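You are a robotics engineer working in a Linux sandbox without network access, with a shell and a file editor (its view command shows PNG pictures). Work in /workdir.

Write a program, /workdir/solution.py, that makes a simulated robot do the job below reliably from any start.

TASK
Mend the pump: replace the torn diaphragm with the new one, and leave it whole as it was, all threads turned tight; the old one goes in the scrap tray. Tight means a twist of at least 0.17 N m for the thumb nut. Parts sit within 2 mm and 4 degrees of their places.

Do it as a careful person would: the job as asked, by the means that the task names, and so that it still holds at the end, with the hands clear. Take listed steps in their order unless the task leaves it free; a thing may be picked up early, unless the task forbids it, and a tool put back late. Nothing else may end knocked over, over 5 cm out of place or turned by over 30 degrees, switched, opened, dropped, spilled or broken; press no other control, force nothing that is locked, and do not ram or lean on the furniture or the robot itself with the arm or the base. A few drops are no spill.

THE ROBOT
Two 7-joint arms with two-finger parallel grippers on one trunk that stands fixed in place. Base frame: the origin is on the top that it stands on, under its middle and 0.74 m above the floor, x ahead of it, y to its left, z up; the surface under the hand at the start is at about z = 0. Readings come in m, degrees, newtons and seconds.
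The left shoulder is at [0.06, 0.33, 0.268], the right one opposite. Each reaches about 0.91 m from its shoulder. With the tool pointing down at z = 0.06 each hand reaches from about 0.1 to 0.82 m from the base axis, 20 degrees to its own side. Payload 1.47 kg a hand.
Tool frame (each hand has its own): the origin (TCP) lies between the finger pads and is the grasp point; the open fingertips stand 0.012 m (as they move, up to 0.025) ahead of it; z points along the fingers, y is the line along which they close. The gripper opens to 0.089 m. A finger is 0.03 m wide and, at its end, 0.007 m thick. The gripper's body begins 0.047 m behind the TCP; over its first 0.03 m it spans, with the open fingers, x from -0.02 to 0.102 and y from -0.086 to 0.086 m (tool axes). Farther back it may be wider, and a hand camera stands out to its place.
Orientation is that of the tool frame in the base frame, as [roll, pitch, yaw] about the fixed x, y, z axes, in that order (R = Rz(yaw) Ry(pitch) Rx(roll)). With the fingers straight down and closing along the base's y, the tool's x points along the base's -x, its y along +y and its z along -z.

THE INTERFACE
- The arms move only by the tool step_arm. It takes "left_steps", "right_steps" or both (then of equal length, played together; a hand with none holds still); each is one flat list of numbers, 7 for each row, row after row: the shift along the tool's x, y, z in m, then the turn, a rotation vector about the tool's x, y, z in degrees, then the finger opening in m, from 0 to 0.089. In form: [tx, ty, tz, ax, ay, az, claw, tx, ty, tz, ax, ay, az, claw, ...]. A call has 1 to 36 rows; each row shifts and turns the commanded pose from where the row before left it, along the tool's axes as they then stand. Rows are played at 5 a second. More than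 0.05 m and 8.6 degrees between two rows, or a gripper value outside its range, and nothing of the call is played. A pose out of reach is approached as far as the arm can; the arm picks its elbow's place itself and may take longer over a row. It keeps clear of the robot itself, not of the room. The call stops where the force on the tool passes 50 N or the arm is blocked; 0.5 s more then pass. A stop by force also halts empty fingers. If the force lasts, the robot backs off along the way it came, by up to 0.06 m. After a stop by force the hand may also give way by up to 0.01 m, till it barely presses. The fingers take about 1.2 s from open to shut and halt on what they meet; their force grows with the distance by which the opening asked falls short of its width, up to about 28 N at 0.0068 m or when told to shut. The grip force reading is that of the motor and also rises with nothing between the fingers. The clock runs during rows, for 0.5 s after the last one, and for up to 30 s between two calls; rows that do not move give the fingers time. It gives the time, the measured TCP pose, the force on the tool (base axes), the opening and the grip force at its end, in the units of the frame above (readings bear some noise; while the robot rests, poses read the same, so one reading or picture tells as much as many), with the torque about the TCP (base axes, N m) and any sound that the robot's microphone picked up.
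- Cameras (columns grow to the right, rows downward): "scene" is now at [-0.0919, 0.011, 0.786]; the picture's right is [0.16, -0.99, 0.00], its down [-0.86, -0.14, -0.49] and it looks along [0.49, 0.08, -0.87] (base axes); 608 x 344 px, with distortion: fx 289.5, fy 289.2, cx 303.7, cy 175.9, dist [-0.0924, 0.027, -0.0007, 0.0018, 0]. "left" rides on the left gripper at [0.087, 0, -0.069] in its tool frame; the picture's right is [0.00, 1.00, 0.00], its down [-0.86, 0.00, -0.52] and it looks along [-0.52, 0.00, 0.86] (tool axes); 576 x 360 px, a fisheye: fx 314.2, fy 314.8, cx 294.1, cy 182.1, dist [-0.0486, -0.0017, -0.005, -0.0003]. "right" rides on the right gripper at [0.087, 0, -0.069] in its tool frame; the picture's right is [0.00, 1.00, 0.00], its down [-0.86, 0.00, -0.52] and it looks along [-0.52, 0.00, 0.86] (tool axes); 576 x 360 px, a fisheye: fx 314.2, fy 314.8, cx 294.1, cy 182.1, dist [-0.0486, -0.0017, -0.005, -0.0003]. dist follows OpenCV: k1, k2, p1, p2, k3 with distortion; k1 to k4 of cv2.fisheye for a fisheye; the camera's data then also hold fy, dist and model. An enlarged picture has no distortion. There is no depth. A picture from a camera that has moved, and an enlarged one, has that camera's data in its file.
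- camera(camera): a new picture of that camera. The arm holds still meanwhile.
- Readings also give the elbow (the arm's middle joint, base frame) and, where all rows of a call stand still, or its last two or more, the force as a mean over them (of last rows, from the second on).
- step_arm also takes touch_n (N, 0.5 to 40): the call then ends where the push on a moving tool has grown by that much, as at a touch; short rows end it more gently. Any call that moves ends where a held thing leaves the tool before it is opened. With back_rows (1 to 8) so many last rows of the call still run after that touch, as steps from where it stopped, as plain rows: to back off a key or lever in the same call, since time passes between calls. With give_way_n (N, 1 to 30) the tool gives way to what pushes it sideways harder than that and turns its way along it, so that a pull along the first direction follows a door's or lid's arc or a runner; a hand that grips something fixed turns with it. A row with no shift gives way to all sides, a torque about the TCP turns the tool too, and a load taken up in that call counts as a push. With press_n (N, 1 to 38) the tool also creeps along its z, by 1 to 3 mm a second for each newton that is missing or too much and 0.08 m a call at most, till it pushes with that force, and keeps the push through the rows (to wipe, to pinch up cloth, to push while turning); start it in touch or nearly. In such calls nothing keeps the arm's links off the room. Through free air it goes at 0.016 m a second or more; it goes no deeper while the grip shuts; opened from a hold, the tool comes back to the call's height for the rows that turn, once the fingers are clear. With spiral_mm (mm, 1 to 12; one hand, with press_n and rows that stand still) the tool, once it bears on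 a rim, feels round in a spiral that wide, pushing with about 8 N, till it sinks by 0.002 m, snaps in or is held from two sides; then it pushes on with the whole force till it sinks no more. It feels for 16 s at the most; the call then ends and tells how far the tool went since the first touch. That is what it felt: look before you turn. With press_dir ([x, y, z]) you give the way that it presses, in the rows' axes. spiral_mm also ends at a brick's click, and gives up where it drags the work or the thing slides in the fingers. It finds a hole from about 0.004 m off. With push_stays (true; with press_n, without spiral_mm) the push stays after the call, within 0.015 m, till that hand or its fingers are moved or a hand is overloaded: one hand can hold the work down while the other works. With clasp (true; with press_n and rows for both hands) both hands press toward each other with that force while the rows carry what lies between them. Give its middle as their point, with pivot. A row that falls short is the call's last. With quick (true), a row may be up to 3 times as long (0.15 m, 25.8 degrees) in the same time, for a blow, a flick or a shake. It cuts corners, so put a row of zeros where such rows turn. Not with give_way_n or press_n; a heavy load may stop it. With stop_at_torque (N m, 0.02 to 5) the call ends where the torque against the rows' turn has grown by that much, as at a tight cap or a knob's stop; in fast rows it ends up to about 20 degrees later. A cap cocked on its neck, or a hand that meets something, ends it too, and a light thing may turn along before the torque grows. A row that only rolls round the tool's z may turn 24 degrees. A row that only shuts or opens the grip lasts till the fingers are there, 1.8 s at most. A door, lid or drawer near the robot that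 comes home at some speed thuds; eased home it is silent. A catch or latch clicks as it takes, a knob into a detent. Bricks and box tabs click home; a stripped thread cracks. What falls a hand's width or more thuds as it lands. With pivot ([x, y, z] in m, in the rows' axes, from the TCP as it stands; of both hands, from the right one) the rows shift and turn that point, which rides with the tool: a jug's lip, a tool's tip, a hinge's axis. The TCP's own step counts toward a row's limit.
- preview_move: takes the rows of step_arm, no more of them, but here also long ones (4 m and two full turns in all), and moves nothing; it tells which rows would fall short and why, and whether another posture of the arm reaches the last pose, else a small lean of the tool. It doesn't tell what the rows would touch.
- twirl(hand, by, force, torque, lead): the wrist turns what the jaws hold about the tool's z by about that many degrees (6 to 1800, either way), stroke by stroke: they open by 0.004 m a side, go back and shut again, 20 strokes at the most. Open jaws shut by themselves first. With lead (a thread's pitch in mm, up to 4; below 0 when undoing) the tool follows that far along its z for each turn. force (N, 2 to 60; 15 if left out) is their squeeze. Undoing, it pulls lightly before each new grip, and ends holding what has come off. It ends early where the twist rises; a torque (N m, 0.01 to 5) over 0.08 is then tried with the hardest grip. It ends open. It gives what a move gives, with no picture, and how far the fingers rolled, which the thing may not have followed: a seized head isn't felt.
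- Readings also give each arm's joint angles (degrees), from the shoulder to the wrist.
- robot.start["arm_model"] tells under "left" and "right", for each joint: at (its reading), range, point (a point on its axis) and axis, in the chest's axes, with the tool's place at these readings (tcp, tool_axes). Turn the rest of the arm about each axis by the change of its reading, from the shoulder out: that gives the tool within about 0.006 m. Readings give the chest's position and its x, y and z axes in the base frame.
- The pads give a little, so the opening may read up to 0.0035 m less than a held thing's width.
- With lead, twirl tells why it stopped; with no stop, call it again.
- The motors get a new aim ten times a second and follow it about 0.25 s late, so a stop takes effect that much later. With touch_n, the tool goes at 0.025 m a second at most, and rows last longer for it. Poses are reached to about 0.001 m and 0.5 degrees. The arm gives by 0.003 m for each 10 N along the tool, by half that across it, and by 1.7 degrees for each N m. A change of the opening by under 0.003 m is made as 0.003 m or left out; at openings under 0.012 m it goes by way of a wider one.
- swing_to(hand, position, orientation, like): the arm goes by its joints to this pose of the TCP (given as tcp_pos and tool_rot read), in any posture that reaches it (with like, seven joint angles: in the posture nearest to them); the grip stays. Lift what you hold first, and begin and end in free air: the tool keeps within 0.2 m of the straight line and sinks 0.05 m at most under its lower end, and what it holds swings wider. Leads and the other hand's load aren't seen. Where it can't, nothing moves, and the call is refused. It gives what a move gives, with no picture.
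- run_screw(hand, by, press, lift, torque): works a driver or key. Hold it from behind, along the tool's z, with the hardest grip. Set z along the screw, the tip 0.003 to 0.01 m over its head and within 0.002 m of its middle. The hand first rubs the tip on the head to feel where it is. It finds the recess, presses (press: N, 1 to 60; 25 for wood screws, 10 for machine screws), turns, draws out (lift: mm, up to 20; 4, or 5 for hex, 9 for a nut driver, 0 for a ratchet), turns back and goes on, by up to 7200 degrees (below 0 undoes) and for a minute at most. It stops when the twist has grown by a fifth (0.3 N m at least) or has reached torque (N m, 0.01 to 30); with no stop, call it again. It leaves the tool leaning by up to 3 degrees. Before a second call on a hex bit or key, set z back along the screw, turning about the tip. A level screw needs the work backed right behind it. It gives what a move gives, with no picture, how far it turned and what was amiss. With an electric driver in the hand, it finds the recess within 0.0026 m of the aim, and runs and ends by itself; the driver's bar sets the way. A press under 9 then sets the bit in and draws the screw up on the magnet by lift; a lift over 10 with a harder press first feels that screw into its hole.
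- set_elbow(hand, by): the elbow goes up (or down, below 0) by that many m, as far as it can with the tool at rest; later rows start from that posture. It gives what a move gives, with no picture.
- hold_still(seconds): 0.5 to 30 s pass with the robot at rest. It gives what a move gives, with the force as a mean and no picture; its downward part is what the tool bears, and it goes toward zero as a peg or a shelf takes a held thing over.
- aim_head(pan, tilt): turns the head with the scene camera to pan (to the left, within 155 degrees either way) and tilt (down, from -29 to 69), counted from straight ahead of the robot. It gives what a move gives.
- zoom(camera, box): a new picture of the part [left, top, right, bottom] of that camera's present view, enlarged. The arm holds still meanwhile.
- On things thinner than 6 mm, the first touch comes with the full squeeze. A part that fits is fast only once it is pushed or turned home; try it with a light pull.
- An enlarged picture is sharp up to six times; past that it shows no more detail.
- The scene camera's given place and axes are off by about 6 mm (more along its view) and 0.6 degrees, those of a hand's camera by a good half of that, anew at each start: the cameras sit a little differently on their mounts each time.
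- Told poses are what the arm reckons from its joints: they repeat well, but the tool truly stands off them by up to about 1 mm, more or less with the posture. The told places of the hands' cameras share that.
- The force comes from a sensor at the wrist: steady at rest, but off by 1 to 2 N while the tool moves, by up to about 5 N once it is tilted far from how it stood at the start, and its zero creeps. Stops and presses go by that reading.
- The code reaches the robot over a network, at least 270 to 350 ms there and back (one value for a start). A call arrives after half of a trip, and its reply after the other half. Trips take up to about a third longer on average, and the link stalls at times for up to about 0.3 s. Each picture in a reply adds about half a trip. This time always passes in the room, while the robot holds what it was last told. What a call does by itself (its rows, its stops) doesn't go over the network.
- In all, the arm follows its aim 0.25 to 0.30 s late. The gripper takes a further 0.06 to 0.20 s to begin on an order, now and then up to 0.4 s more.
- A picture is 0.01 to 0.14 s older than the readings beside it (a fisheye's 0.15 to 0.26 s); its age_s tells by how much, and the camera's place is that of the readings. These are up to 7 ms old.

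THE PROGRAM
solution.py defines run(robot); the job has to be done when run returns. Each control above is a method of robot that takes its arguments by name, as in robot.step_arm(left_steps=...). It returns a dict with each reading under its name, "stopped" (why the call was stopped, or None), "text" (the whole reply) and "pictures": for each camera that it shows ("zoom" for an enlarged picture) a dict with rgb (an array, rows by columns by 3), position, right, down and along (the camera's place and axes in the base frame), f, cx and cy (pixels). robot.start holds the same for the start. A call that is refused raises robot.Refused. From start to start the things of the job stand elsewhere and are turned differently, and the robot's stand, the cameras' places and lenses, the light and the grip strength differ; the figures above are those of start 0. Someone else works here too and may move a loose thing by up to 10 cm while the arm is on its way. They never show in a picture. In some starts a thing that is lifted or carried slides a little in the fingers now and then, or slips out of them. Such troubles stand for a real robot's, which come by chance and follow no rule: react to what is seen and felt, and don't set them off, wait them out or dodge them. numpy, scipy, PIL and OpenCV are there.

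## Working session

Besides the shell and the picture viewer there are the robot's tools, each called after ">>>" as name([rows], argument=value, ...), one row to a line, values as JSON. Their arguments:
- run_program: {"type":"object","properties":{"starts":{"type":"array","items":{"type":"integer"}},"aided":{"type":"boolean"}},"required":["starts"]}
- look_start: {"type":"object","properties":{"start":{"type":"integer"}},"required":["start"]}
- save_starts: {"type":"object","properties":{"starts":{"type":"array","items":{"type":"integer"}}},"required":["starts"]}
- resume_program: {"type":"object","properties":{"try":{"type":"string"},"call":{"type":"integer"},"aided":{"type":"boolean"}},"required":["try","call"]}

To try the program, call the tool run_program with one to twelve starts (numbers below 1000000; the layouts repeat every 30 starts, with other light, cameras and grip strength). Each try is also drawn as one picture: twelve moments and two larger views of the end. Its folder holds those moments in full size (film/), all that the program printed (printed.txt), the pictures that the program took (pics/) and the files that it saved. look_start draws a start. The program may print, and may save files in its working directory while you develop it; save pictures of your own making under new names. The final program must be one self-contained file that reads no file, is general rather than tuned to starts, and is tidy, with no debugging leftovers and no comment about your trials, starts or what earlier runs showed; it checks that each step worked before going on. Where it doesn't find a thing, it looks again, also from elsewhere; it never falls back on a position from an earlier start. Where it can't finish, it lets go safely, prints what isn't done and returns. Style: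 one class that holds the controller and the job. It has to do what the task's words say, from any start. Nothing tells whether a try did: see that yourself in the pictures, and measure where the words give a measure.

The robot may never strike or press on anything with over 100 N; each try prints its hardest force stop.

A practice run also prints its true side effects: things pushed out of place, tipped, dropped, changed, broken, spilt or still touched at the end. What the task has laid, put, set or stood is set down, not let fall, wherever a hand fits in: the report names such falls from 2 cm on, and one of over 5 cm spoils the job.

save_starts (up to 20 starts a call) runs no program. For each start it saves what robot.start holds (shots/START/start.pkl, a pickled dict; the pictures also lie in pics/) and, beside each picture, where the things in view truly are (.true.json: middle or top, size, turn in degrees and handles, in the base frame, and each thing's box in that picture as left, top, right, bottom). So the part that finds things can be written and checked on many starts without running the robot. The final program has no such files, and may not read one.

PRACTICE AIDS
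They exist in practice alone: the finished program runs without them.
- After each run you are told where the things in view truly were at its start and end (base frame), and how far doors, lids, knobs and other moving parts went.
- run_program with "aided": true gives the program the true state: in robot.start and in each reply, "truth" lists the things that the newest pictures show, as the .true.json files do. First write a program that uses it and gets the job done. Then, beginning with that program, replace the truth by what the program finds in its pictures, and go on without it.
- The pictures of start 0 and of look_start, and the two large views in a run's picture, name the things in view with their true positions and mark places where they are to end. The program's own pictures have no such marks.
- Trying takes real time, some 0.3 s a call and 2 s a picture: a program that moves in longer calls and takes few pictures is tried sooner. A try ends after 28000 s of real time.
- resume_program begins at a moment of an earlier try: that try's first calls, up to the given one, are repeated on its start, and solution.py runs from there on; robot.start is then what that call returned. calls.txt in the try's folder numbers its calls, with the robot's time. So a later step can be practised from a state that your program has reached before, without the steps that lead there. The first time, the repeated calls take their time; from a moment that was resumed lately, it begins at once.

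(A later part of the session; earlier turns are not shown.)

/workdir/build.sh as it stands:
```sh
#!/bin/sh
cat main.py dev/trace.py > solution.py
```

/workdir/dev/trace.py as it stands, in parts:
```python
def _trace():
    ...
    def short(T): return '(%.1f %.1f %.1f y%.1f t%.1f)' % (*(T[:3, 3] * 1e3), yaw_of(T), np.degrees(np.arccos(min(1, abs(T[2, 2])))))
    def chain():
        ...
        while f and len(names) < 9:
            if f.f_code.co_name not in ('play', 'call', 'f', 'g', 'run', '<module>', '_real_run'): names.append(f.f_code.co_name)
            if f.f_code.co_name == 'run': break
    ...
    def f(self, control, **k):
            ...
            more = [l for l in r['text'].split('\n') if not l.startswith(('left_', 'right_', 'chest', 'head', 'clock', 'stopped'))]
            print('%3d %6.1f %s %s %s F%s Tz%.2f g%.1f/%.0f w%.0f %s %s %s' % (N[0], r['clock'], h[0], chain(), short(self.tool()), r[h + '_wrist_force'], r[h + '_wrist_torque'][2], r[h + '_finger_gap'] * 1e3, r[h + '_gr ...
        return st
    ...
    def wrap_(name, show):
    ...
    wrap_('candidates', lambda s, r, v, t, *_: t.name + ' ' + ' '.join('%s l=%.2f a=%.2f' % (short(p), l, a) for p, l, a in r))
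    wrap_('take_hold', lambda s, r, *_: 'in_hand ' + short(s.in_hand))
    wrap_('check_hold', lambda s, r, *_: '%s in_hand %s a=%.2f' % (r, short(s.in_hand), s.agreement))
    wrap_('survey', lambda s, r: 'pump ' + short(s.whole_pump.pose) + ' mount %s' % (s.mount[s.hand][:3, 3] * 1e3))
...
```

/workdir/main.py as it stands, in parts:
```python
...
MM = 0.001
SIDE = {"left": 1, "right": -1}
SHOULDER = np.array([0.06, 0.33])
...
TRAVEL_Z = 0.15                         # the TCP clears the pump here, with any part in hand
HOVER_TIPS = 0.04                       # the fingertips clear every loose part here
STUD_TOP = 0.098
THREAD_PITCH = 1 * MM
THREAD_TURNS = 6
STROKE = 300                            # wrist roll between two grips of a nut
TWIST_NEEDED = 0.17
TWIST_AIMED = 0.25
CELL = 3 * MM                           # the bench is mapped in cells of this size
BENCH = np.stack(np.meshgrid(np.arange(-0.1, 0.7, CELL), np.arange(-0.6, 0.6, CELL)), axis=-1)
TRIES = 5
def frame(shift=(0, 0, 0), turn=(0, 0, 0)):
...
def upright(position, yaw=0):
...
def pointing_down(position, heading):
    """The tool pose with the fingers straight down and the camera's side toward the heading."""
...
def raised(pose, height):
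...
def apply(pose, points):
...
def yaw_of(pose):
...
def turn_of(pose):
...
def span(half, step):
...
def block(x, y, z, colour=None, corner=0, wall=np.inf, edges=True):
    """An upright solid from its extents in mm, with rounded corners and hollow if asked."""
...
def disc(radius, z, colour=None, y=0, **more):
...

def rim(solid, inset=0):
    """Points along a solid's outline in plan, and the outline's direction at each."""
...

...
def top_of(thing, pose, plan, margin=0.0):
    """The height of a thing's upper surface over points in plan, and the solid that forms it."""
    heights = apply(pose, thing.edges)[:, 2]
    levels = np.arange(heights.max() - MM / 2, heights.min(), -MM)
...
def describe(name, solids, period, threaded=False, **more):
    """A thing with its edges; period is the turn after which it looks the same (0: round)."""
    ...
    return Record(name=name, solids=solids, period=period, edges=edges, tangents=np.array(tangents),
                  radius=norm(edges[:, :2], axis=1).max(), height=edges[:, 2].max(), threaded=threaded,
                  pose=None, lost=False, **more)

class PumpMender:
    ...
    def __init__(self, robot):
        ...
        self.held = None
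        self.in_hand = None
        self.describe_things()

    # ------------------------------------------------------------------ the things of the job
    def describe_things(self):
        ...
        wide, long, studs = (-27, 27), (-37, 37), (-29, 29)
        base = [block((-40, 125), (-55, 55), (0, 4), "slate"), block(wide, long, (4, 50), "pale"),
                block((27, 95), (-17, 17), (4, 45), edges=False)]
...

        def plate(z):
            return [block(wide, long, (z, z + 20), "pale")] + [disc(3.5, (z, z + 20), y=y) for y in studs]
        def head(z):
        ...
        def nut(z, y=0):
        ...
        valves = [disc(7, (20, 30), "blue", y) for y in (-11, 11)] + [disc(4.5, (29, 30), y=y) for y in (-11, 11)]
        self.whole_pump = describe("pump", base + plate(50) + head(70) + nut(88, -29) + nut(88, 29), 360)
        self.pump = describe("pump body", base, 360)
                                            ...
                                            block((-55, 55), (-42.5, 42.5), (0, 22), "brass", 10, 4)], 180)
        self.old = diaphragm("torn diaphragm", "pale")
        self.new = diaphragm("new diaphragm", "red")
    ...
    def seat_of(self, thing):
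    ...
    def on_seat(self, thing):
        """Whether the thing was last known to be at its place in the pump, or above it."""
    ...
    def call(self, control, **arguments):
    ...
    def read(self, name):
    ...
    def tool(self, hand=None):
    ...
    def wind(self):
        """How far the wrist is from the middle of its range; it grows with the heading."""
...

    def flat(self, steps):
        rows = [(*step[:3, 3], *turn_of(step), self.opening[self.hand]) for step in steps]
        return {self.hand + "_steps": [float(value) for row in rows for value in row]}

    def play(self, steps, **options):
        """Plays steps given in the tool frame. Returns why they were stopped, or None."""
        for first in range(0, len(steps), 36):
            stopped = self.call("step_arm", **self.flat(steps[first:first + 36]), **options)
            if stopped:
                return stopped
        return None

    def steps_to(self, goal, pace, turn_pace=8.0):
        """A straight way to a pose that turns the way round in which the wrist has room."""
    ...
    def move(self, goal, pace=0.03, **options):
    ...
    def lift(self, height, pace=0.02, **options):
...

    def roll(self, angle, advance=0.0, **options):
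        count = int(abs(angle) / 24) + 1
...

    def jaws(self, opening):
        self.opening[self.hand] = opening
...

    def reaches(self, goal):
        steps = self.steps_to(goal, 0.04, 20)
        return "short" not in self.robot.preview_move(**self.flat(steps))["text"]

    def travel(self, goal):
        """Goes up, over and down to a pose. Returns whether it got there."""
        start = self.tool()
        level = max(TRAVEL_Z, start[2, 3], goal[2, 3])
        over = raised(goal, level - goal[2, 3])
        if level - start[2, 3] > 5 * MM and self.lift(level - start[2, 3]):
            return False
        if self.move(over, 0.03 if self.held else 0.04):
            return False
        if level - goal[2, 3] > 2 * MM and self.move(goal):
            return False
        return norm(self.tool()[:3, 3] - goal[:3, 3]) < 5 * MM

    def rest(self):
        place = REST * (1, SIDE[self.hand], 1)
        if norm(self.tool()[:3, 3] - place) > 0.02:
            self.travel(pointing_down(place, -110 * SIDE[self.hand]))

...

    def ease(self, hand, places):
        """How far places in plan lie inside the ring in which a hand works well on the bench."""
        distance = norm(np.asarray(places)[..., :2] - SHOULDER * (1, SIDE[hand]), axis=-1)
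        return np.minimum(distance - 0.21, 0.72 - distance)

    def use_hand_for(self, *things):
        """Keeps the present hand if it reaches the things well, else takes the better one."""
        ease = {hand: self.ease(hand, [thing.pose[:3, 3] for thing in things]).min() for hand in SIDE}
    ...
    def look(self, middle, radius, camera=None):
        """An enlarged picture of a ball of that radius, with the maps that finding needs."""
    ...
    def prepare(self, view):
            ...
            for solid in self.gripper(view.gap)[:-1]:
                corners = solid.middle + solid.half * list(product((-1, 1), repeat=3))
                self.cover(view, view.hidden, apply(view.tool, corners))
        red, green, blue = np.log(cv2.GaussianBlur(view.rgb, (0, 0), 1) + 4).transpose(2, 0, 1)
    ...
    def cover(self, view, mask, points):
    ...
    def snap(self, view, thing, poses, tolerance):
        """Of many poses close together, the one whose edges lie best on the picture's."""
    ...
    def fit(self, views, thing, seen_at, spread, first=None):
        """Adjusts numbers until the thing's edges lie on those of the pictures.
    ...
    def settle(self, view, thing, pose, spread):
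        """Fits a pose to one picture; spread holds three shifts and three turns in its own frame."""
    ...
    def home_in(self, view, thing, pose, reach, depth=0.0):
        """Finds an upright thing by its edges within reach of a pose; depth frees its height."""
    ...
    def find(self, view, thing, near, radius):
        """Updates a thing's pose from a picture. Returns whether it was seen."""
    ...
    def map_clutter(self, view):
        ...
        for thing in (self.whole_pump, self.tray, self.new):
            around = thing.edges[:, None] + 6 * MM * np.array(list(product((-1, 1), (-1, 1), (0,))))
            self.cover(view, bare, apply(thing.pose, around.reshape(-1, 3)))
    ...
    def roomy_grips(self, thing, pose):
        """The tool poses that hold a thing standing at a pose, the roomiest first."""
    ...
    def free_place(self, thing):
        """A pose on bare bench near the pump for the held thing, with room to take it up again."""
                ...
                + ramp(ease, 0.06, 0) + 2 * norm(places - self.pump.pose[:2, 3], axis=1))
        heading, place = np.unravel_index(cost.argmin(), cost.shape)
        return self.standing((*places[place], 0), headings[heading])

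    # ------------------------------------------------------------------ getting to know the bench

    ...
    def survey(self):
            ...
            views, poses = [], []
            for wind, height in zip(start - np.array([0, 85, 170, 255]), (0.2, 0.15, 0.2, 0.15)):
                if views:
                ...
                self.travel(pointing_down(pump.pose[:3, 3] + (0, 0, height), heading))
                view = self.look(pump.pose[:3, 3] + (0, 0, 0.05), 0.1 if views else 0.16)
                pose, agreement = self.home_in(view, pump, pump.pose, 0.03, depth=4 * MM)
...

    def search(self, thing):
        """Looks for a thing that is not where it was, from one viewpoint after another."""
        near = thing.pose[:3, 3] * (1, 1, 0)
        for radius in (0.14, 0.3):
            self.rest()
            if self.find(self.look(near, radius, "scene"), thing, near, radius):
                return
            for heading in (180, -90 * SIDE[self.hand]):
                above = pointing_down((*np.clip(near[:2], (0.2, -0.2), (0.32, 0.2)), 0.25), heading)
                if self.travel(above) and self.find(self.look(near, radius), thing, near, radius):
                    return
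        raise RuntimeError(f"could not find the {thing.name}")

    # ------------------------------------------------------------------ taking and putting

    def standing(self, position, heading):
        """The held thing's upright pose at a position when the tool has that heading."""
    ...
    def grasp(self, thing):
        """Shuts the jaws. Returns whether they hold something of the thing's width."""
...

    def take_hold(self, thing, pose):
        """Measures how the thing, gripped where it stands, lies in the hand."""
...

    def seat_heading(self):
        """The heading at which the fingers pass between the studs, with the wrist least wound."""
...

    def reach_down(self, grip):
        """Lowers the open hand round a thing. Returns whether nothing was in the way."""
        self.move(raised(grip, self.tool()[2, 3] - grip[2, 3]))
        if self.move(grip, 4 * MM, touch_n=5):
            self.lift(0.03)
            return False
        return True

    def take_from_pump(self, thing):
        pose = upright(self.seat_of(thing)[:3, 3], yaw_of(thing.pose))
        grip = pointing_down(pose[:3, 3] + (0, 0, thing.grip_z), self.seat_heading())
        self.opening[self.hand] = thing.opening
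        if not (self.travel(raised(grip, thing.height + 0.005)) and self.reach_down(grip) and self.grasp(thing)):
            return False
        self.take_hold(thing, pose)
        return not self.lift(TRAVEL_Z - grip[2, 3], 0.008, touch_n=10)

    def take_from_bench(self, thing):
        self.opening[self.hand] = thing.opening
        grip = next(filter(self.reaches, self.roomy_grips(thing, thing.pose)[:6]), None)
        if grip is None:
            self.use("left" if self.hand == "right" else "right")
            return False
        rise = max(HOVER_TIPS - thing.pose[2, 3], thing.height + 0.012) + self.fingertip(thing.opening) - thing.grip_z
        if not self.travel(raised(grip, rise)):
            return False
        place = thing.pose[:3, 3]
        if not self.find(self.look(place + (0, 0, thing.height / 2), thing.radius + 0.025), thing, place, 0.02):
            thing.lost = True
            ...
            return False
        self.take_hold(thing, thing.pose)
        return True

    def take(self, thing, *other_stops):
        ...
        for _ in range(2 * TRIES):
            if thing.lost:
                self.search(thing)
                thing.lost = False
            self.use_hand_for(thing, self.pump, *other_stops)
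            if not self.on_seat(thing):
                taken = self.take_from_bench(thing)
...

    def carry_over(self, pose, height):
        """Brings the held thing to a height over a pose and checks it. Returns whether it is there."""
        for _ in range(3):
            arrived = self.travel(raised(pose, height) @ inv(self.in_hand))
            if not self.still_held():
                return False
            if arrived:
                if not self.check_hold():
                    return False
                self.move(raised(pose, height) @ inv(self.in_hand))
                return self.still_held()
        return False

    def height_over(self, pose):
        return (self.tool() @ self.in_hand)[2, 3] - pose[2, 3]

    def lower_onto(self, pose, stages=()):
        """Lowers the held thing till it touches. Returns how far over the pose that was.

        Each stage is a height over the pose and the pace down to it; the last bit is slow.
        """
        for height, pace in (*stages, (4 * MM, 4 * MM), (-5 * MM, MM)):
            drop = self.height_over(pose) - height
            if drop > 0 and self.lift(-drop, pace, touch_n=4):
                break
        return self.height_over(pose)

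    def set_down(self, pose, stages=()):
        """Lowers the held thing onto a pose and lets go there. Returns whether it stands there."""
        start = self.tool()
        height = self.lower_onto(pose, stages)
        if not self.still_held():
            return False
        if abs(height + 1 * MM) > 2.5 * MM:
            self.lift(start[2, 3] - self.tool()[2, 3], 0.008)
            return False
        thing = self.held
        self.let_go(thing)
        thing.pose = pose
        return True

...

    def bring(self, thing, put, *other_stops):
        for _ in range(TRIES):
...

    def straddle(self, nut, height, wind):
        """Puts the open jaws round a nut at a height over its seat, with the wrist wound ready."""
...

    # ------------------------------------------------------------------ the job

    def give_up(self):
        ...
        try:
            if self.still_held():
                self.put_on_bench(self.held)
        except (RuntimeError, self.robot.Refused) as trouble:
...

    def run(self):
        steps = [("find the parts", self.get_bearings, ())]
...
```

```bash
cd /workdir && cp main.py main_v1.py && python3 - <<'EOF'
s=open('main.py').read()
def rep(a,b,n=1):
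    global s
    assert s.count(a)>=1,a
    s=s.replace(a,b) if n==0 else s.replace(a,b,n)
def between(a,b,new):
    global s
    i=s.index(a); j=s.index(b,i); s=s[:i]+new+s[j:]

rep('''TWIST_NEEDED = 0.17
TWIST_AIMED = 0.25
''','''TWIST = 0.25                            # N m; a nut is tight from 0.17 on
''')
rep('''        self.in_hand = None
        self.describe''','''        self.in_hand = None
        self.clearness = 1.0
        self.describe''')
between('''        base = [block((-40, 125)''','''        def plate(z)''','''        base = [block((-40, 125), (-55, 55), (0, 4), "slate"), block((27, 95), (-17, 17), (4, 45), edges=False)]
        base += [disc(3, (50, STUD_TOP / MM), y=y) for y in studs]

''')
between('''        self.whole_pump = describe''','''        self.old = diaphragm''','''        self.whole_pump = describe("pump", base + [block(wide, long, (4, 50), "pale")]
                                   + plate(50) + head(70) + nut(88, -29) + nut(88, 29), 360)
        self.pump = describe("pump body", base + [block(wide, long, (4, 46)), block(wide, long, (46, 50), wall=5)], 360)
        self.tray = describe("scrap tray", [block((-50, 50), (-38, 38), (0, 4), "brass", 7, edges=False),
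                                            block((-53, 53), (-40.5, 40.5), (0, 20), "brass", 8, 3, edges=False),
                                            block((-55, 55), (-42.5, 42.5), (20, 21.5), "brass", 10, 3.5)], 180)
''')
between('''    def flat(self, steps):''','''    def play(self''','''    def flat(self, steps):
        """Rows in whole tenths of a millimetre and of a degree; each makes up for the one before."""
        rows, owed = [], np.eye(4)
        for step in steps:
            wanted = owed @ step
            shift, turn = wanted[:3, 3].round(4), turn_of(wanted).round(1)
            owed = inv(frame(shift, turn)) @ wanted
            rows += [*shift, *turn, self.opening[self.hand]]
        return {self.hand + "_steps": [float(value) for value in rows]}

''')
between('''    def roll(self, angle''','''    def jaws(self''','''    def roll(self, angle, advance=0.0, pace=23.5, **options):
        count = int(abs(angle) / pace) + 1
        return self.play([frame((0, 0, advance / count), (0, 0, angle / count))] * count, **options)

''')
between('''    def reaches(self, goal):''','''    def rest(self):''','''    def reaches(self, goal):
        """Whether the arm can get over a pose, down to it and up again."""
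        drop = max(TRAVEL_Z - goal[2, 3], 0)
        steps = self.steps_to(raised(goal, drop), 0.05, 20)
        steps += [frame((0, 0, way * drop / 3)) for way in (1, 1, 1, -1, -1, -1)]
        return "short" not in self.robot.preview_move(**self.flat(steps))["text"]

    def travel(self, goal):
        """Goes up, over and down to a pose. Returns whether it got there."""
        start = self.tool()
        level = max(TRAVEL_Z, start[2, 3], goal[2, 3])
        legs = [raised(start, level - start[2, 3]), raised(goal, level - goal[2, 3]), goal]
        for leg, pace in zip(legs, (0.02, 0.03 if self.held else 0.04, 0.03)):
            way = inv(self.tool()) @ leg
            if norm(way[:3, 3]) < 3 * MM and norm(turn_of(way)) < 1.5:
                continue
            if self.move(leg, pace) or norm(self.tool()[:3, 3] - leg[:3, 3]) > 5 * MM:
                return False
        return True

''')
between('''    def ease(self, hand, places):''','''    def use_hand_for''','''    def ease(self, hand, places):
        """How far places in plan lie inside the part of the bench on which a hand works well."""
        places = np.asarray(places)[..., :2] * (1, SIDE[hand])
        distance = norm(places - SHOULDER, axis=-1)
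        return np.min([distance - 0.21, 0.72 - distance, places @ (1, 0.6) - 0.08], axis=0)

''')
between('''        heading, place = np.unravel_index''','''    # ------------------------------------------------------------------ getting to know''','''        for _ in range(4 * TRIES):
            heading, place = np.unravel_index(cost.argmin(), cost.shape)
            pose = self.standing((*places[place], 0), headings[heading])
            if self.reaches(pose @ inv(self.in_hand)):
                return pose
            cost[heading] += 5 * (norm(places - places[place], axis=1) < 0.06)
        raise RuntimeError(f"no free place for the {thing.name} is within reach")

''')
between('''            for wind, height in zip(start''','''                view = self.look(pump.pose''','''            for turn, height in ((0, 0.2), (85, 0.15), (170, 0.2), (255, 0.15)):
                heading = yaw_of(self.tool()) + start - turn - self.wind()
                go = self.move if turn else self.travel
                go(pointing_down(pump.pose[:3, 3] + (0, 0, height), heading))
''')
between('''    def search(self, thing):''','''    # ------------------------------------------------------------------ taking and putting''','''    def search(self, thing):
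        """Looks for a thing that is not where it was, from one viewpoint after another."""
        near = thing.pose[:3, 3] * (1, 1, 0)
        for radius, heading in ((0.14, yaw_of(self.tool())), (0.14, None), (0.14, 180),
                                (0.3, None), (0.3, -90 * SIDE[self.hand]), (0.3, 180)):
            if heading is None:
                self.rest()
            else:
                self.travel(pointing_down((*np.clip(near[:2], (0.18, -0.25), (0.4, 0.25)), 0.25), heading))
            if self.find(self.look(near, radius, "scene" if heading is None else None), thing, near, radius):
                thing.lost = False
                return
        raise RuntimeError(f"could not find the {thing.name}")

''')
between('''    def take_hold(self, thing, pose):''','''    def seat_heading(self):''','''    def hold(self, thing, pose, clearness=1.0):
        """Notes how a gripped thing lies in the hand, and how well a picture agreed with that."""
        self.held, self.in_hand, self.clearness = thing, inv(self.tool()) @ pose, clearness

    def look_at(self, thing, pose, margin=0.012):
        return self.look(apply(pose, np.array([(0, 0, thing.height / 2)]))[0], thing.radius + margin)

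    def check_hold(self):
        """Looks whether the held thing has slid between the pads, and if so measures it anew."""
        thing = self.held
        view = self.look_at(thing, self.tool() @ self.in_hand)
        if not self.still_held():
            return False
        expected = view.tool @ self.in_hand
        pose, agreement = self.settle(view, thing, expected, (MM, MM, 0, 0, 0, 0))
        if norm(pose[:3, 3] - expected[:3, 3]) < 0.4 * MM and agreement > 0.75 * self.clearness:
            return True
        pads = frame((0, 0, 0.015))

        def slid(x, y, z, pitch):
            return view.tool @ pads @ frame((x, y, z), (0, pitch, 0)) @ inv(pads) @ self.in_hand

        slides = list(product(span(8 * MM, MM), [0], span(10 * MM, MM), span(20, 4)))
        poses = np.array([slid(*slide) for slide in slides])
        rough = slides[int(norm(poses - self.snap(view, thing, poses, 0.6 * MM), axis=(1, 2)).argmin())]
        numbers, agreement = self.fit([view], thing, lambda x, v: inv(v.pose) @ slid(*(rough + x)),
                                      (3 * MM, 0.5 * MM, 3 * MM, 6))
        self.hold(thing, slid(*(rough + numbers)), agreement)
        print(f"The {thing.name} has slid in the fingers.")
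        return True

''')
between('''    def reach_down(self, grip):''','''    def take_from_bench(self''','''    def reach_down(self, grip):
        """Lowers the open hand round a thing. Returns whether nothing was in the way."""
        start = self.tool()
        self.move(raised(grip, start[2, 3] - grip[2, 3]))
        if self.move(grip, 4 * MM, touch_n=5):
            self.lift(start[2, 3] - self.tool()[2, 3])
            return False
        return True

    def draw_off(self, thing, pose):
        """Lifts a gripped thing clear of the studs; one that sticks is taken back down."""
        start = self.tool()
        self.hold(thing, pose)
        stopped = self.lift(TRAVEL_Z - start[2, 3], 0.008, touch_n=10)
        if self.still_held() and stopped:
            self.move(start, 4 * MM, touch_n=4)
        return not stopped

    def take_from_pump(self, thing):
        pose = upright(self.seat_of(thing)[:3, 3], yaw_of(thing.pose))
        grip = pointing_down(pose[:3, 3] + (0, 0, thing.grip_z), self.seat_heading())
        self.opening[self.hand] = thing.opening
        return (self.travel(raised(grip, thing.height + 0.005)) and self.reach_down(grip)
                and self.grasp(thing) and self.draw_off(thing, pose))

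''')
rep('''        if not self.find(self.look(place + (0, 0, thing.height / 2), thing.radius + 0.025), thing, place, 0.02):''',
    '''        if not self.find(self.look_at(thing, thing.pose, 0.025), thing, place, 0.02):''')
rep('''        self.take_hold(thing, thing.pose)
        return True
''','''        self.hold(thing, *self.home_in(self.look_at(thing, thing.pose), thing, thing.pose, 3 * MM))
        return True
''')
rep('''                self.search(thing)
                thing.lost = False
''','''                self.search(thing)
''')
between('''    def carry_over(self, pose, height):''','''    def bring(self''','''    def carry_over(self, pose, height):
        """Brings the held thing to a height over a pose. Returns whether it is there."""
        arrived = self.travel(raised(pose, height) @ inv(self.in_hand))
        return self.still_held() and arrived

    def line_up(self, pose, height):
        """Brings the held thing exactly over a pose, also if it has slid on the way."""
        if not (self.carry_over(pose, height) and self.check_hold()):
            return False
        self.move(raised(pose, height) @ inv(self.in_hand))
        return self.still_held()

    def height_over(self, pose):
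        return (self.tool() @ self.in_hand)[2, 3] - pose[2, 3]

    def lower_onto(self, pose, stages=()):
        """Lowers the held thing till it touches. Returns how far over the pose that was.

        Each stage is a height over the pose and the pace down to it; the last bit is slow.
        """
        for height, pace in (*stages, (6 * MM, 4 * MM), (-7 * MM, MM)):
            if self.height_over(pose) > height + MM and self.move(raised(pose, height) @ inv(self.in_hand), pace, touch_n=4):
                break
        return self.height_over(pose)

    def set_down(self, pose):
        """Lowers the held thing onto a pose and lets go there. Returns whether it stands there."""
        thing = self.held
        height = self.lower_onto(pose)
        if not self.still_held() or height < -6 * MM or height > 9 * MM:
            return False
        self.let_go(thing)
        thing.pose = pose
        return True

    def seen_at(self, thing, tolerance):
        """Backs off from a thing just put down and looks whether it stands where it was put."""
        self.lift(max(0.04, TRAVEL_Z - self.tool()[2, 3]))
        seen, agreement = self.home_in(self.look_at(thing, thing.pose, 0.02), thing, thing.pose, tolerance + 2 * MM)
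        thing.lost = agreement < 0.2 or norm(seen[:3, 3] - thing.pose[:3, 3]) > tolerance
        return not thing.lost

    def put_on_bench(self, thing):
        pose = self.free_place(thing)
        if self.carry_over(pose, HOVER_TIPS) and self.set_down(pose):
            return True
        if self.held:
            self.clutter[norm(BENCH - pose[:2, 3], axis=2) < 0.02] = 0.05
        return False

    def tray_in_place(self):
        """Looks whether the tray is where it was known to be; if not, finds it."""
        before = self.tray.pose
        seen, agreement = self.home_in(self.look_at(self.tray, before, 0.02), self.tray, before, 0.01)
        if agreement > 0.25:
            self.tray.pose = seen
        else:
            self.search(self.tray)
        return norm(self.tray.pose[:3, 3] - before[:3, 3]) < 0.01

    def put_in_tray(self, thing):
        middle = self.tray.pose[:3, 3] + (0, 0, 4 * MM)
        pose = self.standing(middle, yaw_of(self.roomy_grips(thing, upright(middle))[0]))
        return (self.carry_over(pose, HOVER_TIPS) and self.tray_in_place() and self.carry_over(pose, HOVER_TIPS)
                and self.set_down(pose) and self.seen_at(thing, 0.01) and self.tray_in_place())

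    def put_in_pump(self, thing):
        pose = self.seat_of(thing)
        if not thing.period:
            pose = self.standing(pose[:3, 3], self.seat_heading())
        tips = STUD_TOP - pose[2, 3]
        if not self.line_up(pose, tips + 0.014):
            return False
        mouth = tips if thing.period else 4 * MM
        height = self.lower_onto(pose, [(mouth + 3 * MM, 4 * MM), (mouth - 6 * MM, 1.2 * MM)])
        if self.still_held() and height > 2 * MM:
            self.play([frame()] * 2, press_n=6, spiral_mm=4)
            height = self.height_over(pose)
        if not self.still_held():
            return False
        if height > 2 * MM:
            self.lift(TRAVEL_Z - self.tool()[2, 3], 0.008)
            if self.still_held():
                self.put_on_bench(thing)
            return False
        self.let_go(thing)
        thing.pose = pose
        return self.seen_at(thing, 2 * MM)

''')
between('''    def straddle(self, nut''','''    # ------------------------------------------------------------------ the job''','''    def risen(self, nut):
        return nut.pose[2, 3] - self.seat_of(nut)[2, 3]

    def straddle(self, nut, wind):
        """Puts the open jaws round a nut on its stud, with the wrist wound ready."""
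        position = self.seat_of(nut)[:3, 3] + (0, 0, self.risen(nut) + nut.grip_z)
        self.opening[self.hand] = nut.opening
        if norm(self.tool()[:3, 3] - position) > 0.01:
            if not self.travel(pointing_down((*position[:2], TRAVEL_Z), yaw_of(self.tool()))):
                return False
        self.roll(self.wind() - wind)
        return self.reach_down(pointing_down(position, yaw_of(self.tool())))

    def holds_fast(self):
        """Whether the gripped nut resists a light pull; a free one is left a little higher."""
        before = self.tool()
        if not self.lift(4 * MM, MM, touch_n=4) or self.read("finger_gap") < 0.02:
            return False
        self.move(before)
        return True

    def stroke(self, nut, angle, **options):
        """Turns the gripped nut, going along with its thread."""
        rise = max(-THREAD_PITCH * angle / 360, -THREAD_PITCH - self.risen(nut))
        nut.pose = raised(nut.pose, rise)
        return self.roll(angle, -rise, **options)

    def swing_back(self, nut, wind):
        self.jaws(nut.width + 0.009)
        self.roll(self.wind() - wind)

    def unscrew(self, nut):
        """Turns a nut off its stud. Returns whether it is in the hand."""
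        if not self.straddle(nut, -STROKE / 2):
            return False
        for _ in range(2 * THREAD_TURNS):
            if not self.grasp(nut):
                return False
            self.stroke(nut, -STROKE)
            if self.risen(nut) > (THREAD_TURNS - 0.5) * THREAD_PITCH and not self.holds_fast():
                return self.draw_off(nut, upright(self.tool()[:3, 3] - (0, 0, nut.grip_z)))
            self.swing_back(nut, -STROKE / 2)
        return False

    def start_thread(self, nut):
        """Sets the held nut on its stud and turns it till the thread has it."""
        seat = self.seat_of(nut)
        tip = STUD_TOP - seat[2, 3]
        if not self.carry_over(self.standing(seat[:3, 3], yaw_of(self.tool())), tip + 0.024):
            return False
        self.roll(self.wind() - STROKE / 2)
        pose = self.standing(seat[:3, 3], yaw_of(self.tool()))
        if not self.line_up(pose, tip + 0.022):
            return False
        height = self.lower_onto(raised(pose, tip)) + tip
        if self.still_held() and height > tip - 2 * MM:
            self.play([frame()] * 2, press_n=5, spiral_mm=3)
        if self.still_held():
            self.play([self.in_hand @ frame(turn=(0, 0, -8)) @ inv(self.in_hand)] * 36, press_n=4)
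        caught = self.still_held() and self.height_over(seat) < tip and self.holds_fast()
        if caught:
            self.let_go(nut)
            nut.pose = raised(seat, (THREAD_TURNS - 1) * THREAD_PITCH)
        elif self.still_held():
            self.lift(TRAVEL_Z - self.tool()[2, 3], 0.008)
            if self.still_held():
                self.put_on_bench(nut)
        return caught

    def run_down(self, nut):
        """Turns a started nut down, slowly near the end, and tightens it."""
        if not self.straddle(nut, STROKE / 2):
            raise RuntimeError(f"could not reach the {nut.name}")
        for _ in range(2 * THREAD_TURNS):
            if not self.grasp(nut):
                break
            pace = 23.5 if self.risen(nut) > 0.5 * THREAD_PITCH else 8.4
            if self.stroke(nut, STROKE, pace=pace, stop_at_torque=0.14) and self.tighten(nut):
                return
            self.swing_back(nut, STROKE / 2)
        raise RuntimeError(f"the {nut.name} did not come tight")

    def tighten(self, nut):
        """Turns a nut on that is nearly home. Returns whether it bore the twist."""
        self.swing_back(nut, 30)
        stopped = self.call("twirl", hand=self.hand, by=90, force=30, torque=TWIST, lead=THREAD_PITCH / MM)
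        self.jaws(nut.opening)
        tight = "rose to the torque" in (stopped or "")
        if tight:
            nut.pose = self.seat_of(nut)
            print(f"The {nut.name} bears a twist of {TWIST} N m.")
        return tight

    def screw_on(self, nut):
        self.bring(nut, self.start_thread)
        self.run_down(nut)

    def check_tight(self, nut):
        if not (self.straddle(nut, 30) and self.tighten(nut)):
            self.run_down(nut)

''')
between('''        if self.still_held():
            self.lift(-self.tool()[2, 3]''','''    def run(self):''','''        if self.still_held() and not self.lift(-self.tool()[2, 3], 4 * MM, touch_n=4):
            print(f"The {self.held.name} is still in the hand.")
            return
        self.held = None
        self.jaws(min(float(self.read("finger_gap")) + 0.016, 0.089))

''')
open('main.py','w').write(s)
t=open('dev/trace.py').read()
t=t.replace("wrap_('take_hold', lambda s, r, *_: 'in_hand ' + short(s.in_hand))","wrap_('hold', lambda s, r, *_: 'in_hand ' + short(s.in_hand) + ' c=%.2f' % s.clearness)").replace("s.agreement","s.clearness").replace("short(s.in_hand), s.clearness))","short(s.in_hand), s.clearness))")
t=t.replace("' | '.join(more)[:250]","' | '.join(l for l in more if 'joints allow' not in l)[:300]")
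t=t.replace("('play', 'call', 'f', 'g', 'run', '<module>', '_real_run')","('play', 'call', 'f', 'g', 'run', '<module>', '_real_run', 'look_at', 'move')")
open('dev/trace.py','w').write(t)
EOF
python3 -c "import main"; cat o1.py; grep -n "preview" dev/*.py runs/0*/printed.txt | cut -c1-260 | head
```

```text
from off import *
ims=[]
for s in range(30):
    m=mender(s); p=dict(m.robot.start['pictures']['scene'])
    K=np.array([[p['f'],0,p['cx']],[0,p['fy'],p['cy']],[0,0,1]]); K2=np.array([[500,0,300],[0,500,130],[0,0,1.]])
    a,b=cv2.initUndistortRectifyMap(K,np.array(p['dist']),None,K2,(608,346),cv2.CV_32FC1)
    p.update(rgb=cv2.remap(p['rgb'],a,b,cv2.INTER_CUBIC),f=500,cx=300,cy=130)
    v=mkview(m,p,'scene')
    T={t['name']:t for t in json.load(open(f'shots/{s}/pics/000_scene.true.json'))['things'] if 'centre' in t}
    out=[];L=[]
    for th,n in((m.whole_pump,'pump head'),(m.tray,'scrap tray'),(m.new,'new diaphragm')):
        t0=time.time(); c=m.candidates(v,th,np.array([.25,0,0]),0.3)
        out.append('%s %.1fs '%(n[:4],time.time()-t0)+' '.join('[%.0f y%.0f %.2f %.2f]'%(norm(p[:2,3]-T[n]['centre'][:2])*1e3,yaw_of(p),l,a) for p,l,a in c))
        if c: L.append((th,c[0][0]))
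    print(s,' | '.join(out))
    if s<6: ims.append(overlay(m,v,L))
sheet(ims,3,'pics/a.png')
dev/e11.py:25:                t=b.call('preview_move',**{h+'_steps':[float(v) for r in rows for v in r]})
dev/e6.py:38:    print(b.call('preview_move',left_steps=[float(v) for r in rows for v in r])['text'])
dev/trace.py:24:                if name == 'preview_move' and 'short' in r['text']: print('   preview:', r['text'][:200].replace('\n', ' '))
```

```bash
cd /workdir && sed -n 15,32p dev/e11.py; grep -i -h "all .* rows\|would" runs/00[3-9]*/printed.txt runs/013*/printed.txt | cut -c1-300 | sort | uniq -c | head; python3 o1.py | cut -c1-200
```

```text
        # reach map
        b.move(h,P+[0,0,0.2],DOWN)
        for x,y in [(0.042,0.136),(0.076,0.121),(0.135,0.178),(0.187,0.179),(0.234,0.255),(0.157,-0.184),(0.1,-0.072),(0.147,-0.024),(0.144,-0.007),(0.414,0.126),(0.368,-0.275),(0.2,-0.2),(0.2,0.2)]:
            out=[]
            for a in (0,90,-90):
                c=b.cmd[h]
                rows=b.rows(h,[x,y,0.15],DOWN@rz(a),0.03,step=0.05,turn=20)
                b.cmd[h]=(np.array([x,y,0.15]),DOWN@rz(a))
                rows+=b.rows(h,[x,y,0.028],DOWN@rz(a),0.03)
                b.cmd[h]=c
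                t=b.call('preview_move',**{h+'_steps':[float(v) for r in rows for v in r]})
                out.append(t['text'][:150] if 'short' in t['text'] else 'ok')
            print(h,x,y,out)
        print(t)
        b.move(h,P+[0,0,0.3],DOWN)
        b.move(h,[0.33,0.42 if h=='left' else -0.42,0.35],DOWN)
      1 left 0.1 -0.072 ['ok', 'left hand would fall short: row 8, 9, 10 (row 8: joint 1 at its end (1 is at the shoulder); short by 0.013 m and 0.0 degrees; another posture of the a', 'ok']
      1 left 0.135 0.178 ['left hand would fall short: row 11 (row 11: joint 2, 4 at its end (1 is at the shoulder); short by 0.023 m and 0.0 degrees; another posture of the arm', 'left hand would fall short: row 11 (row 11: joint 2, 4 at its end (1 is at the shoulder); short by 0.022 m and 0.0 degrees; ano
      1 left 0.2 0.2 ['ok', 'left hand would fall short: row 11 (row 11: joint 2, 7 at its end (1 is at the shoulder); short by 0.025 m and 0.0 degrees; another posture of the arm', 'ok']
      1 left 0.234 0.255 ['ok', 'left hand would fall short: row 6, 7, 8, 9, 10, 11 (row 6: joint 2, 7 at its end (1 is at the shoulder); short by 0.008 m and 2.0 degrees; another pos', 'ok']
      1 left 0.368 -0.275 ['ok', 'left hand would fall short: row 6, 7, 8, 9, 10, 11 (row 6: joint 7 at its end (1 is at the shoulder); short by 0.015 m and 5.0 degrees; another postur', 'ok']
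      1 left 0.414 0.126 ['ok', 'left hand would fall short: row 5, 6, 7, 8, 9, 10 (row 5: joint 2, 7 at its end (1 is at the shoulder); short by 0.015 m and 6.0 degrees; another post', 'ok']
      1 left hand would fall short: row 5 (row 5: the arm would meet the robot's body; short by 0.007 m and 0.0 degrees; no clear posture reaches the last pose from here; it does with the tool turned by [0.0, -15.0, 0.0] degrees about the base axes)
      1 right 0.042 0.136 ['ok', 'right hand would fall short: row 7 (row 7: the arm would meet the other arm; short by 0.022 m and 6.0 degrees; another posture of the arm reaches the ', 'ok']
      1 right 0.076 0.121 ['ok', 'ok', 'right hand would fall short: row 6, 7, 8, 9, 10, 11 (row 6: joint 1, 7 at its end (1 is at the shoulder); short by 0.019 m and 6.0 degrees; another po']
      1 right 0.2 -0.2 ['ok', 'ok', 'right hand would fall short: row 10 (row 10: joint 2, 7 at its end (1 is at the shoulder); short by 0.025 m and 0.0 degrees; another posture of the ar']
0 pump 2.5s [5 y-0 0.70 0.55] [209 y-89 0.39 0.19] [86 y70 0.21 0.16] | scra 0.9s [107 y70 0.51 0.27] [36 y81 0.36 0.26] [102 y164 0.36 0.19] | new  0.2s [3 y0 0.88 0.61] [13 y0 0.22 0.23] [15 y0 0.25
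1 pump 2.6s [1 y0 0.68 0.55] [306 y-12 0.39 0.18] [99 y60 0.31 0.16] | scra 0.9s [41 y93 0.33 0.26] [4 y90 0.58 0.42] [107 y85 0.36 0.25] | new  0.2s [3 y0 0.87 0.60] [18 y0 0.28 0.21] [13 y0 0.34 0.1
2 pump 2.3s [10 y-0 0.66 0.53] [282 y-9 0.47 0.15] [85 y102 0.20 0.17] | scra 0.9s [8 y22 0.62 0.36] [34 y87 0.36 0.20] [113 y19 0.29 0.23] | new  0.2s [11 y0 0.82 0.57] [20 y0 0.20 0.21] [18 y0 0.27 
3 pump 2.3s [11 y0 0.60 0.57] [211 y-90 0.36 0.27] [124 y55 0.31 0.15] | scra 0.9s [86 y88 0.29 0.25] [10 y91 0.44 0.42] [99 y86 0.09 0.24] | new  0.2s [11 y0 0.81 0.57] [11 y0 0.78 0.53] [4 y0 0.26 0
4 pump 2.3s [8 y-0 0.66 0.55] [306 y-13 0.42 0.17] [87 y90 0.20 0.23] | scra 0.9s [10 y74 0.41 0.44] [66 y53 0.39 0.20] [100 y75 0.35 0.23] | new  0.2s [7 y0 0.77 0.60] [9 y0 0.27 0.24] [17 y0 0.29 0.
5 pump 2.3s [6 y-0 0.62 0.53] [259 y-12 0.44 0.17] [98 y95 0.28 0.16] | scra 0.9s [3 y168 0.55 0.33] [91 y71 0.40 0.25] [60 y49 0.32 0.14] | new  0.2s [6 y0 0.76 0.57] [20 y0 0.20 0.26] [14 y0 0.15 0.
6 pump 2.6s [20 y1 0.65 0.52] [266 y-14 0.39 0.16] [89 y60 0.33 0.15] | scra 0.8s [17 y90 0.59 0.38] [91 y90 0.30 0.19] [94 y87 0.23 0.26] | new  0.1s [19 y0 0.85 0.64] [6 y0 0.32 0.21] [10 y0 0.27 0.
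7 pump 2.2s [8 y1 0.65 0.58] [303 y-0 0.37 0.17] [130 y130 0.31 0.15] | scra 0.8s [8 y91 0.56 0.34] [59 y98 0.34 0.19] [104 y-4 0.39 0.20] | new  0.1s [8 y0 0.86 0.63] [11 y0 0.25 0.23] [20 y0 0.23 0.
8 pump 2.2s [16 y0 0.64 0.55] [239 y-4 0.46 0.16] [112 y62 0.33 0.13] | scra 0.8s [13 y90 0.54 0.30] [77 y121 0.30 0.16] [84 y-4 0.38 0.21] | new  0.1s [17 y0 0.70 0.57] [7 y0 0.30 0.20] [18 y0 0.20 0
9 pump 2.0s [12 y1 0.71 0.53] [96 y65 0.34 0.16] [328 y-10 0.36 0.12] | scra 0.8s [13 y90 0.72 0.37] [118 y92 0.44 0.26] [48 y106 0.35 0.18] | new  0.1s [12 y0 0.85 0.61] [19 y0 0.32 0.26] [25 y0 0.25
10 pump 2.1s [15 y1 0.66 0.43] [310 y-12 0.39 0.20] [110 y60 0.35 0.13] | scra 0.8s [14 y90 0.77 0.32] [109 y89 0.40 0.26] [39 y91 0.37 0.24] | new  0.1s [16 y0 0.78 0.54] [16 y0 0.77 0.53] [21 y0 0.2
11 pump 2.0s [9 y-0 0.70 0.60] [117 y72 0.31 0.16] [197 y-80 0.33 0.14] | scra 0.8s [9 y91 0.63 0.35] [69 y90 0.29 0.21] [113 y88 0.24 0.26] | new  0.1s [8 y0 0.85 0.61] [19 y0 0.21 0.21] [7 y0 0.19 0
12 pump 2.1s [6 y0 0.72 0.57] [292 y-12 0.44 0.15] [99 y57 0.34 0.15] | scra 0.8s [8 y90 0.71 0.39] [65 y128 0.41 0.20] [116 y92 0.43 0.23] | new  0.1s [7 y0 0.90 0.65] [21 y0 0.25 0.26] [16 y0 0.29 0
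13 pump 2.2s [4 y-0 0.63 0.52] [98 y65 0.27 0.13] [232 y-2 0.34 0.28] | scra 0.8s [5 y89 0.56 0.32] [49 y101 0.33 0.18] [102 y86 0.36 0.24] | new  0.1s [5 y0 0.78 0.51] [5 y0 0.75 0.47] [11 y0 0.24 0.
14 pump 2.0s [6 y0 0.70 0.54] [338 y-7 0.47 0.15] [176 y171 0.36 0.15] | scra 0.8s [4 y21 0.49 0.42] [100 y20 0.40 0.20] [99 y110 0.33 0.22] | new  0.1s [6 y0 0.77 0.56] [13 y0 0.36 0.15] [12 y0 0.25 
15 pump 2.1s [14 y-0 0.67 0.52] [297 y-16 0.40 0.17] [131 y91 0.34 0.25] | scra 0.9s [16 y91 0.69 0.39] [68 y119 0.29 0.17] [88 y-4 0.35 0.20] | new  0.1s [15 y0 0.86 0.63] [14 y0 0.84 0.61] [36 y0 0.
16 pump 2.2s [11 y1 0.65 0.55] [257 y-94 0.36 0.16] [118 y129 0.28 0.15] | scra 0.9s [10 y91 0.55 0.38] [77 y117 0.31 0.18] [88 y-3 0.39 0.19] | new  0.2s [9 y0 0.69 0.53] [7 y0 0.67 0.45] [14 y0 0.22
17 pump 2.3s [10 y1 0.70 0.54] [302 y-10 0.43 0.15] [79 y91 0.29 0.22] | scra 0.9s [10 y14 0.74 0.38] [112 y91 0.17 0.25] [52 y77 0.47 0.18] | new  0.1s [7 y0 0.88 0.67] [16 y0 0.24 0.23] [9 y0 0.25 0
18 pump 2.1s [6 y-0 0.68 0.53] [151 y-175 0.38 0.15] [236 y-11 0.39 0.16] | scra 0.8s [93 y154 0.09 0.22] [5 y59 0.37 0.41] [83 y172 0.18 0.18] | new  0.1s [8 y0 0.81 0.55] [15 y0 0.30 0.23] [12 y0 0.
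19 pump 2.2s [13 y0 0.66 0.53] [253 y-12 0.41 0.12] [125 y54 0.32 0.15] | scra 0.8s [86 y121 0.35 0.16] [16 y91 0.47 0.37] [108 y-2 0.38 0.22] | new  0.1s [12 y0 0.81 0.59] [18 y0 0.16 0.24] [27 y0 0.
20 pump 2.2s [5 y0 0.75 0.43] [292 y-13 0.42 0.14] [133 y23 0.33 0.15] | scra 0.8s [7 y124 0.56 0.38] [82 y51 0.33 0.16] [106 y120 0.29 0.19] | new  0.1s [8 y0 0.86 0.58] [22 y0 0.22 0.22] [8 y0 0.86 
21 pump 1.9s [4 y0 0.70 0.57] [285 y-10 0.47 0.16] [132 y-73 0.25 0.20] | scra 0.9s [91 y73 0.39 0.20] [11 y33 0.39 0.27] [100 y32 0.38 0.22] | new  0.1s [4 y0 0.87 0.59] [17 y0 0.33 0.27] [16 y0 0.24
22 pump 2.0s [11 y0 0.67 0.59] [303 y-5 0.47 0.18] [95 y66 0.29 0.16] | scra 0.8s [11 y89 0.65 0.40] [73 y118 0.35 0.18] [119 y89 0.33 0.27] | new  0.1s [13 y0 0.86 0.61] [4 y0 0.27 0.20] [10 y0 0.40 
23 pump 1.9s [8 y-0 0.73 0.48] [313 y-12 0.39 0.18] [168 y-85 0.30 0.16] | scra 0.7s [10 y174 0.43 0.44] [89 y170 0.38 0.17] [92 y82 0.25 0.28] | new  0.1s [7 y0 0.86 0.62] [16 y0 0.25 0.24] [23 y0 0.
24 pump 2.0s [11 y1 0.64 0.53] [144 y164 0.32 0.14] [259 y-11 0.41 0.15] | scra 0.8s [87 y149 0.41 0.16] [20 y153 0.32 0.24] [82 y13 0.28 0.15] | new  0.1s [9 y0 0.70 0.54] [7 y0 0.21 0.23] [9 y0 0.67
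25 pump 1.9s [4 y0 0.66 0.57] [316 y-12 0.42 0.20] [99 y61 0.33 0.16] | scra 0.8s [52 y104 0.38 0.18] [6 y91 0.67 0.37] [100 y2 0.37 0.22] | new  0.1s [4 y0 0.74 0.61] [4 y0 0.74 0.60] [28 y0 0.25 0.2
26 pump 2.1s [21 y0 0.68 0.42] [115 y-73 0.35 0.15] [213 y-88 0.33 0.15] | scra 0.9s [21 y8 0.81 0.30] [85 y102 0.34 0.19] [14 y69 0.17 0.16] | new  0.2s [22 y0 0.83 0.60] [18 y0 0.24 0.21] [16 y0 0.2
27 pump 2.3s [5 y-0 0.66 0.55] [110 y65 0.37 0.12] [257 y-4 0.36 0.24] | scra 0.9s [6 y90 0.64 0.37] [40 y91 0.36 0.24] [102 y-4 0.37 0.19] | new  0.2s [5 y0 0.88 0.62] [17 y0 0.22 0.24] [20 y0 0.20 0
28 pump 2.3s [11 y0 0.67 0.55] [107 y64 0.29 0.15] [280 y-7 0.29 0.20] | scra 0.9s [11 y91 0.50 0.38] [58 y88 0.35 0.24] [103 y89 0.36 0.23] | new  0.2s [11 y0 0.69 0.51] [13 y0 0.55 0.15] [24 y0 0.20
29 pump 2.4s [8 y0 0.63 0.57] [290 y-1 0.36 0.16] [103 y65 0.31 0.16] | scra 0.9s [87 y91 0.29 0.20] [7 y91 0.60 0.41] [102 y89 0.26 0.24] | new  0.2s [9 y0 0.83 0.64] [6 y0 0.23 0.22] [18 y0 0.27 0.2
```

```bash
cd /workdir && python3 - <<'EOF'
s=open('main.py').read()
def rep(a,b):
    global s
    assert s.count(a)==1,a
    s=s.replace(a,b)
rep("heights = apply(pose, thing.edges)[:, 2]","heights = apply(pose, thing.corners)[:, 2]")
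rep('''def rim(solid, inset=0):''','''def corners_of(solid):
    return solid.middle + solid.half * list(product((-1, 1), repeat=3))


def rim(solid, inset=0):''')
rep('''                  radius=norm(edges[:, :2], axis=1).max(), height=edges[:, 2].max(), threaded=threaded,
                  pose=None, lost=False, **more)''','''                  corners=np.concatenate([corners_of(solid) for solid in solids]),
                  radius=norm(edges[:, :2], axis=1).max(), height=edges[:, 2].max(), threaded=threaded,
                  pose=None, lost=False, **more)''')
rep('''                corners = solid.middle + solid.half * list(product((-1, 1), repeat=3))
                self.cover(view, view.hidden, apply(view.tool, corners))''','''                self.cover(view, view.hidden, apply(view.tool, corners_of(solid)))''')
rep("around = thing.edges[:, None] + 6 * MM","around = thing.corners[:, None] + 6 * MM")
rep('''            if thing.lost:
                self.search(thing)
''','''            if thing.lost:
                self.search(thing)
                if thing.threaded and self.on_seat(thing):
                    thing.pose = raised(self.seat_of(thing), THREAD_TURNS * THREAD_PITCH)
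''')
open('main.py','w').write(s)
EOF
sed -i "s/    print(s,' | '.join(out))/    print(s,out[1])/" o1.py; python3 o1.py | cut -c1-200
cat > o5.py <<'EOF'
from off import *
m=mender()
for n in (243,254,265,276,287):
    e=load('014_start2',n); v=restore(m,e)
    for d in ((0,0),(6,-5),(-8,3),(30,10),(0,60)):
        p,a=m.home_in(v,m.tray,frame((d[0]*MM,d[1]*MM,0))@m.tray.pose,0.01); print(n,d,p[:2,3].round(4),round(yaw_of(p),1),round(a,2),end=' | ')
    print()
EOF
python3 o5.py
```

```text
0 scra 0.9s [6 y71 0.95 0.41] [62 y75 0.47 0.19] [31 y9 0.63 0.17]
1 scra 0.9s [4 y90 0.91 0.42] [30 y32 0.67 0.13] [40 y107 0.40 0.19]
2 scra 1.1s [8 y22 0.98 0.36] [77 y70 0.30 0.16] [34 y87 0.49 0.20]
3 scra 0.9s [10 y90 0.90 0.41] [23 y25 0.68 0.15] [59 y107 0.36 0.17]
4 scra 0.9s [10 y74 0.97 0.44] [27 y31 0.59 0.17] [63 y110 0.21 0.18]
5 scra 0.9s [3 y168 0.97 0.33] [36 y30 0.63 0.13] [34 y174 0.60 0.24]
6 scra 0.9s [20 y90 0.80 0.36] [30 y-0 0.56 0.18] [80 y132 0.35 0.18]
7 scra 1.0s [7 y91 0.79 0.34] [33 y35 0.61 0.15] [61 y135 0.40 0.18]
8 scra 0.9s [13 y90 0.80 0.30] [57 y32 0.55 0.17] [76 y132 0.34 0.18]
9 scra 0.9s [13 y90 0.80 0.37] [66 y129 0.42 0.18] [66 y131 0.24 0.16]
10 scra 0.8s [14 y88 0.75 0.32] [54 y142 0.47 0.18] [46 y0 0.63 0.15]
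11 scra 1.0s [9 y91 0.85 0.35] [41 y25 0.71 0.15] [61 y87 0.48 0.23]
12 scra 0.9s [8 y90 0.91 0.39] [30 y32 0.61 0.17] [22 y30 0.62 0.17]
13 scra 0.9s [5 y89 0.79 0.32] [53 y0 0.45 0.16] [63 y132 0.31 0.16]
14 scra 0.9s [4 y21 0.98 0.42] [34 y25 0.57 0.22] [31 y-5 0.57 0.17]
15 scra 0.9s [16 y91 0.77 0.39] [60 y129 0.46 0.19] [26 y137 0.63 0.18]
16 scra 0.9s [11 y90 0.84 0.35] [73 y137 0.36 0.16] [70 y37 0.29 0.15]
17 scra 1.0s [10 y14 0.97 0.38] [70 y90 0.46 0.24] [71 y58 0.33 0.20]
18 scra 0.9s [5 y59 0.93 0.41] [25 y14 0.64 0.14] [63 y102 0.17 0.14]
19 scra 1.0s [15 y91 0.91 0.37] [21 y24 0.69 0.16] [45 y115 0.41 0.21]
20 scra 0.9s [7 y124 0.98 0.38] [28 y-7 0.65 0.16] [37 y170 0.62 0.17]
21 scra 0.9s [6 y122 0.95 0.43] [40 y177 0.62 0.17] [32 y90 0.67 0.18]
22 scra 0.9s [10 y86 0.78 0.35] [69 y129 0.31 0.16] [61 y43 0.31 0.15]
23 scra 1.0s [10 y-6 0.97 0.44] [43 y123 0.53 0.17] [31 y42 0.57 0.15]
24 scra 0.9s [9 y74 0.82 0.25] [42 y138 0.62 0.17] [62 y98 0.40 0.15]
25 scra 0.9s [6 y91 0.85 0.37] [58 y134 0.41 0.17] [40 y34 0.58 0.12]
26 scra 0.9s [21 y8 0.95 0.29] [78 y45 0.35 0.14] [16 y2 0.63 0.23]
27 scra 0.9s [6 y90 0.85 0.37] [40 y33 0.61 0.14] [35 y16 0.59 0.17]
28 scra 1.0s [11 y90 0.85 0.37] [67 y128 0.29 0.17] [79 y41 0.27 0.16]
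29 scra 0.9s [7 y91 0.85 0.41] [54 y24 0.36 0.16] [40 y107 0.60 0.21]
243 (0, 0) [ 0.2384 -0.0523] 21.5 0.25 | 243 (6, -5) [ 0.2386 -0.0522] 21.6 0.24 | 243 (-8, 3) [ 0.2385 -0.0523] 21.5 0.25 | 243 (30, 10) [ 0.2663 -0.0412] 22.0 0.14 | 243 (0, 60) [0.2288 0.0131] 23.6 0.14 | 
254 (0, 0) [ 0.2386 -0.0525] 21.5 0.23 | 254 (6, -5) [ 0.2385 -0.0526] 21.4 0.24 | 254 (-8, 3) [ 0.2384 -0.0526] 21.5 0.26 | 254 (30, 10) [ 0.2582 -0.0448] 21.5 0.15 | 254 (0, 60) [0.2425 0.0186] 18.3 0.09 | 
265 (0, 0) [ 0.2387 -0.0524] 21.3 0.21 | 265 (6, -5) [ 0.2384 -0.0523] 21.5 0.25 | 265 (-8, 3) [ 0.2383 -0.0523] 21.4 0.26 | 265 (30, 10) [ 0.2655 -0.0375] 21.5 0.14 | 265 (0, 60) [0.2433 0.0194] 17.0 0.1 | 
276 (0, 0) [ 0.2387 -0.0523] 21.5 0.23 | 276 (6, -5) [ 0.2385 -0.0523] 21.6 0.26 | 276 (-8, 3) [ 0.2384 -0.0523] 21.5 0.26 | 276 (30, 10) [ 0.2669 -0.0412] 21.7 0.13 | 276 (0, 60) [0.2305 0.0136] 22.7 0.13 | 
287 (0, 0) [ 0.2387 -0.0523] 21.6 0.31 | 287 (6, -5) [ 0.2386 -0.0523] 21.6 0.32 | 287 (-8, 3) [ 0.2384 -0.0524] 21.6 0.33 | 287 (30, 10) [ 0.2652 -0.0417] 21.9 0.25 | 287 (0, 60) [0.2411 0.0183] 23.6 0.09 | 
```

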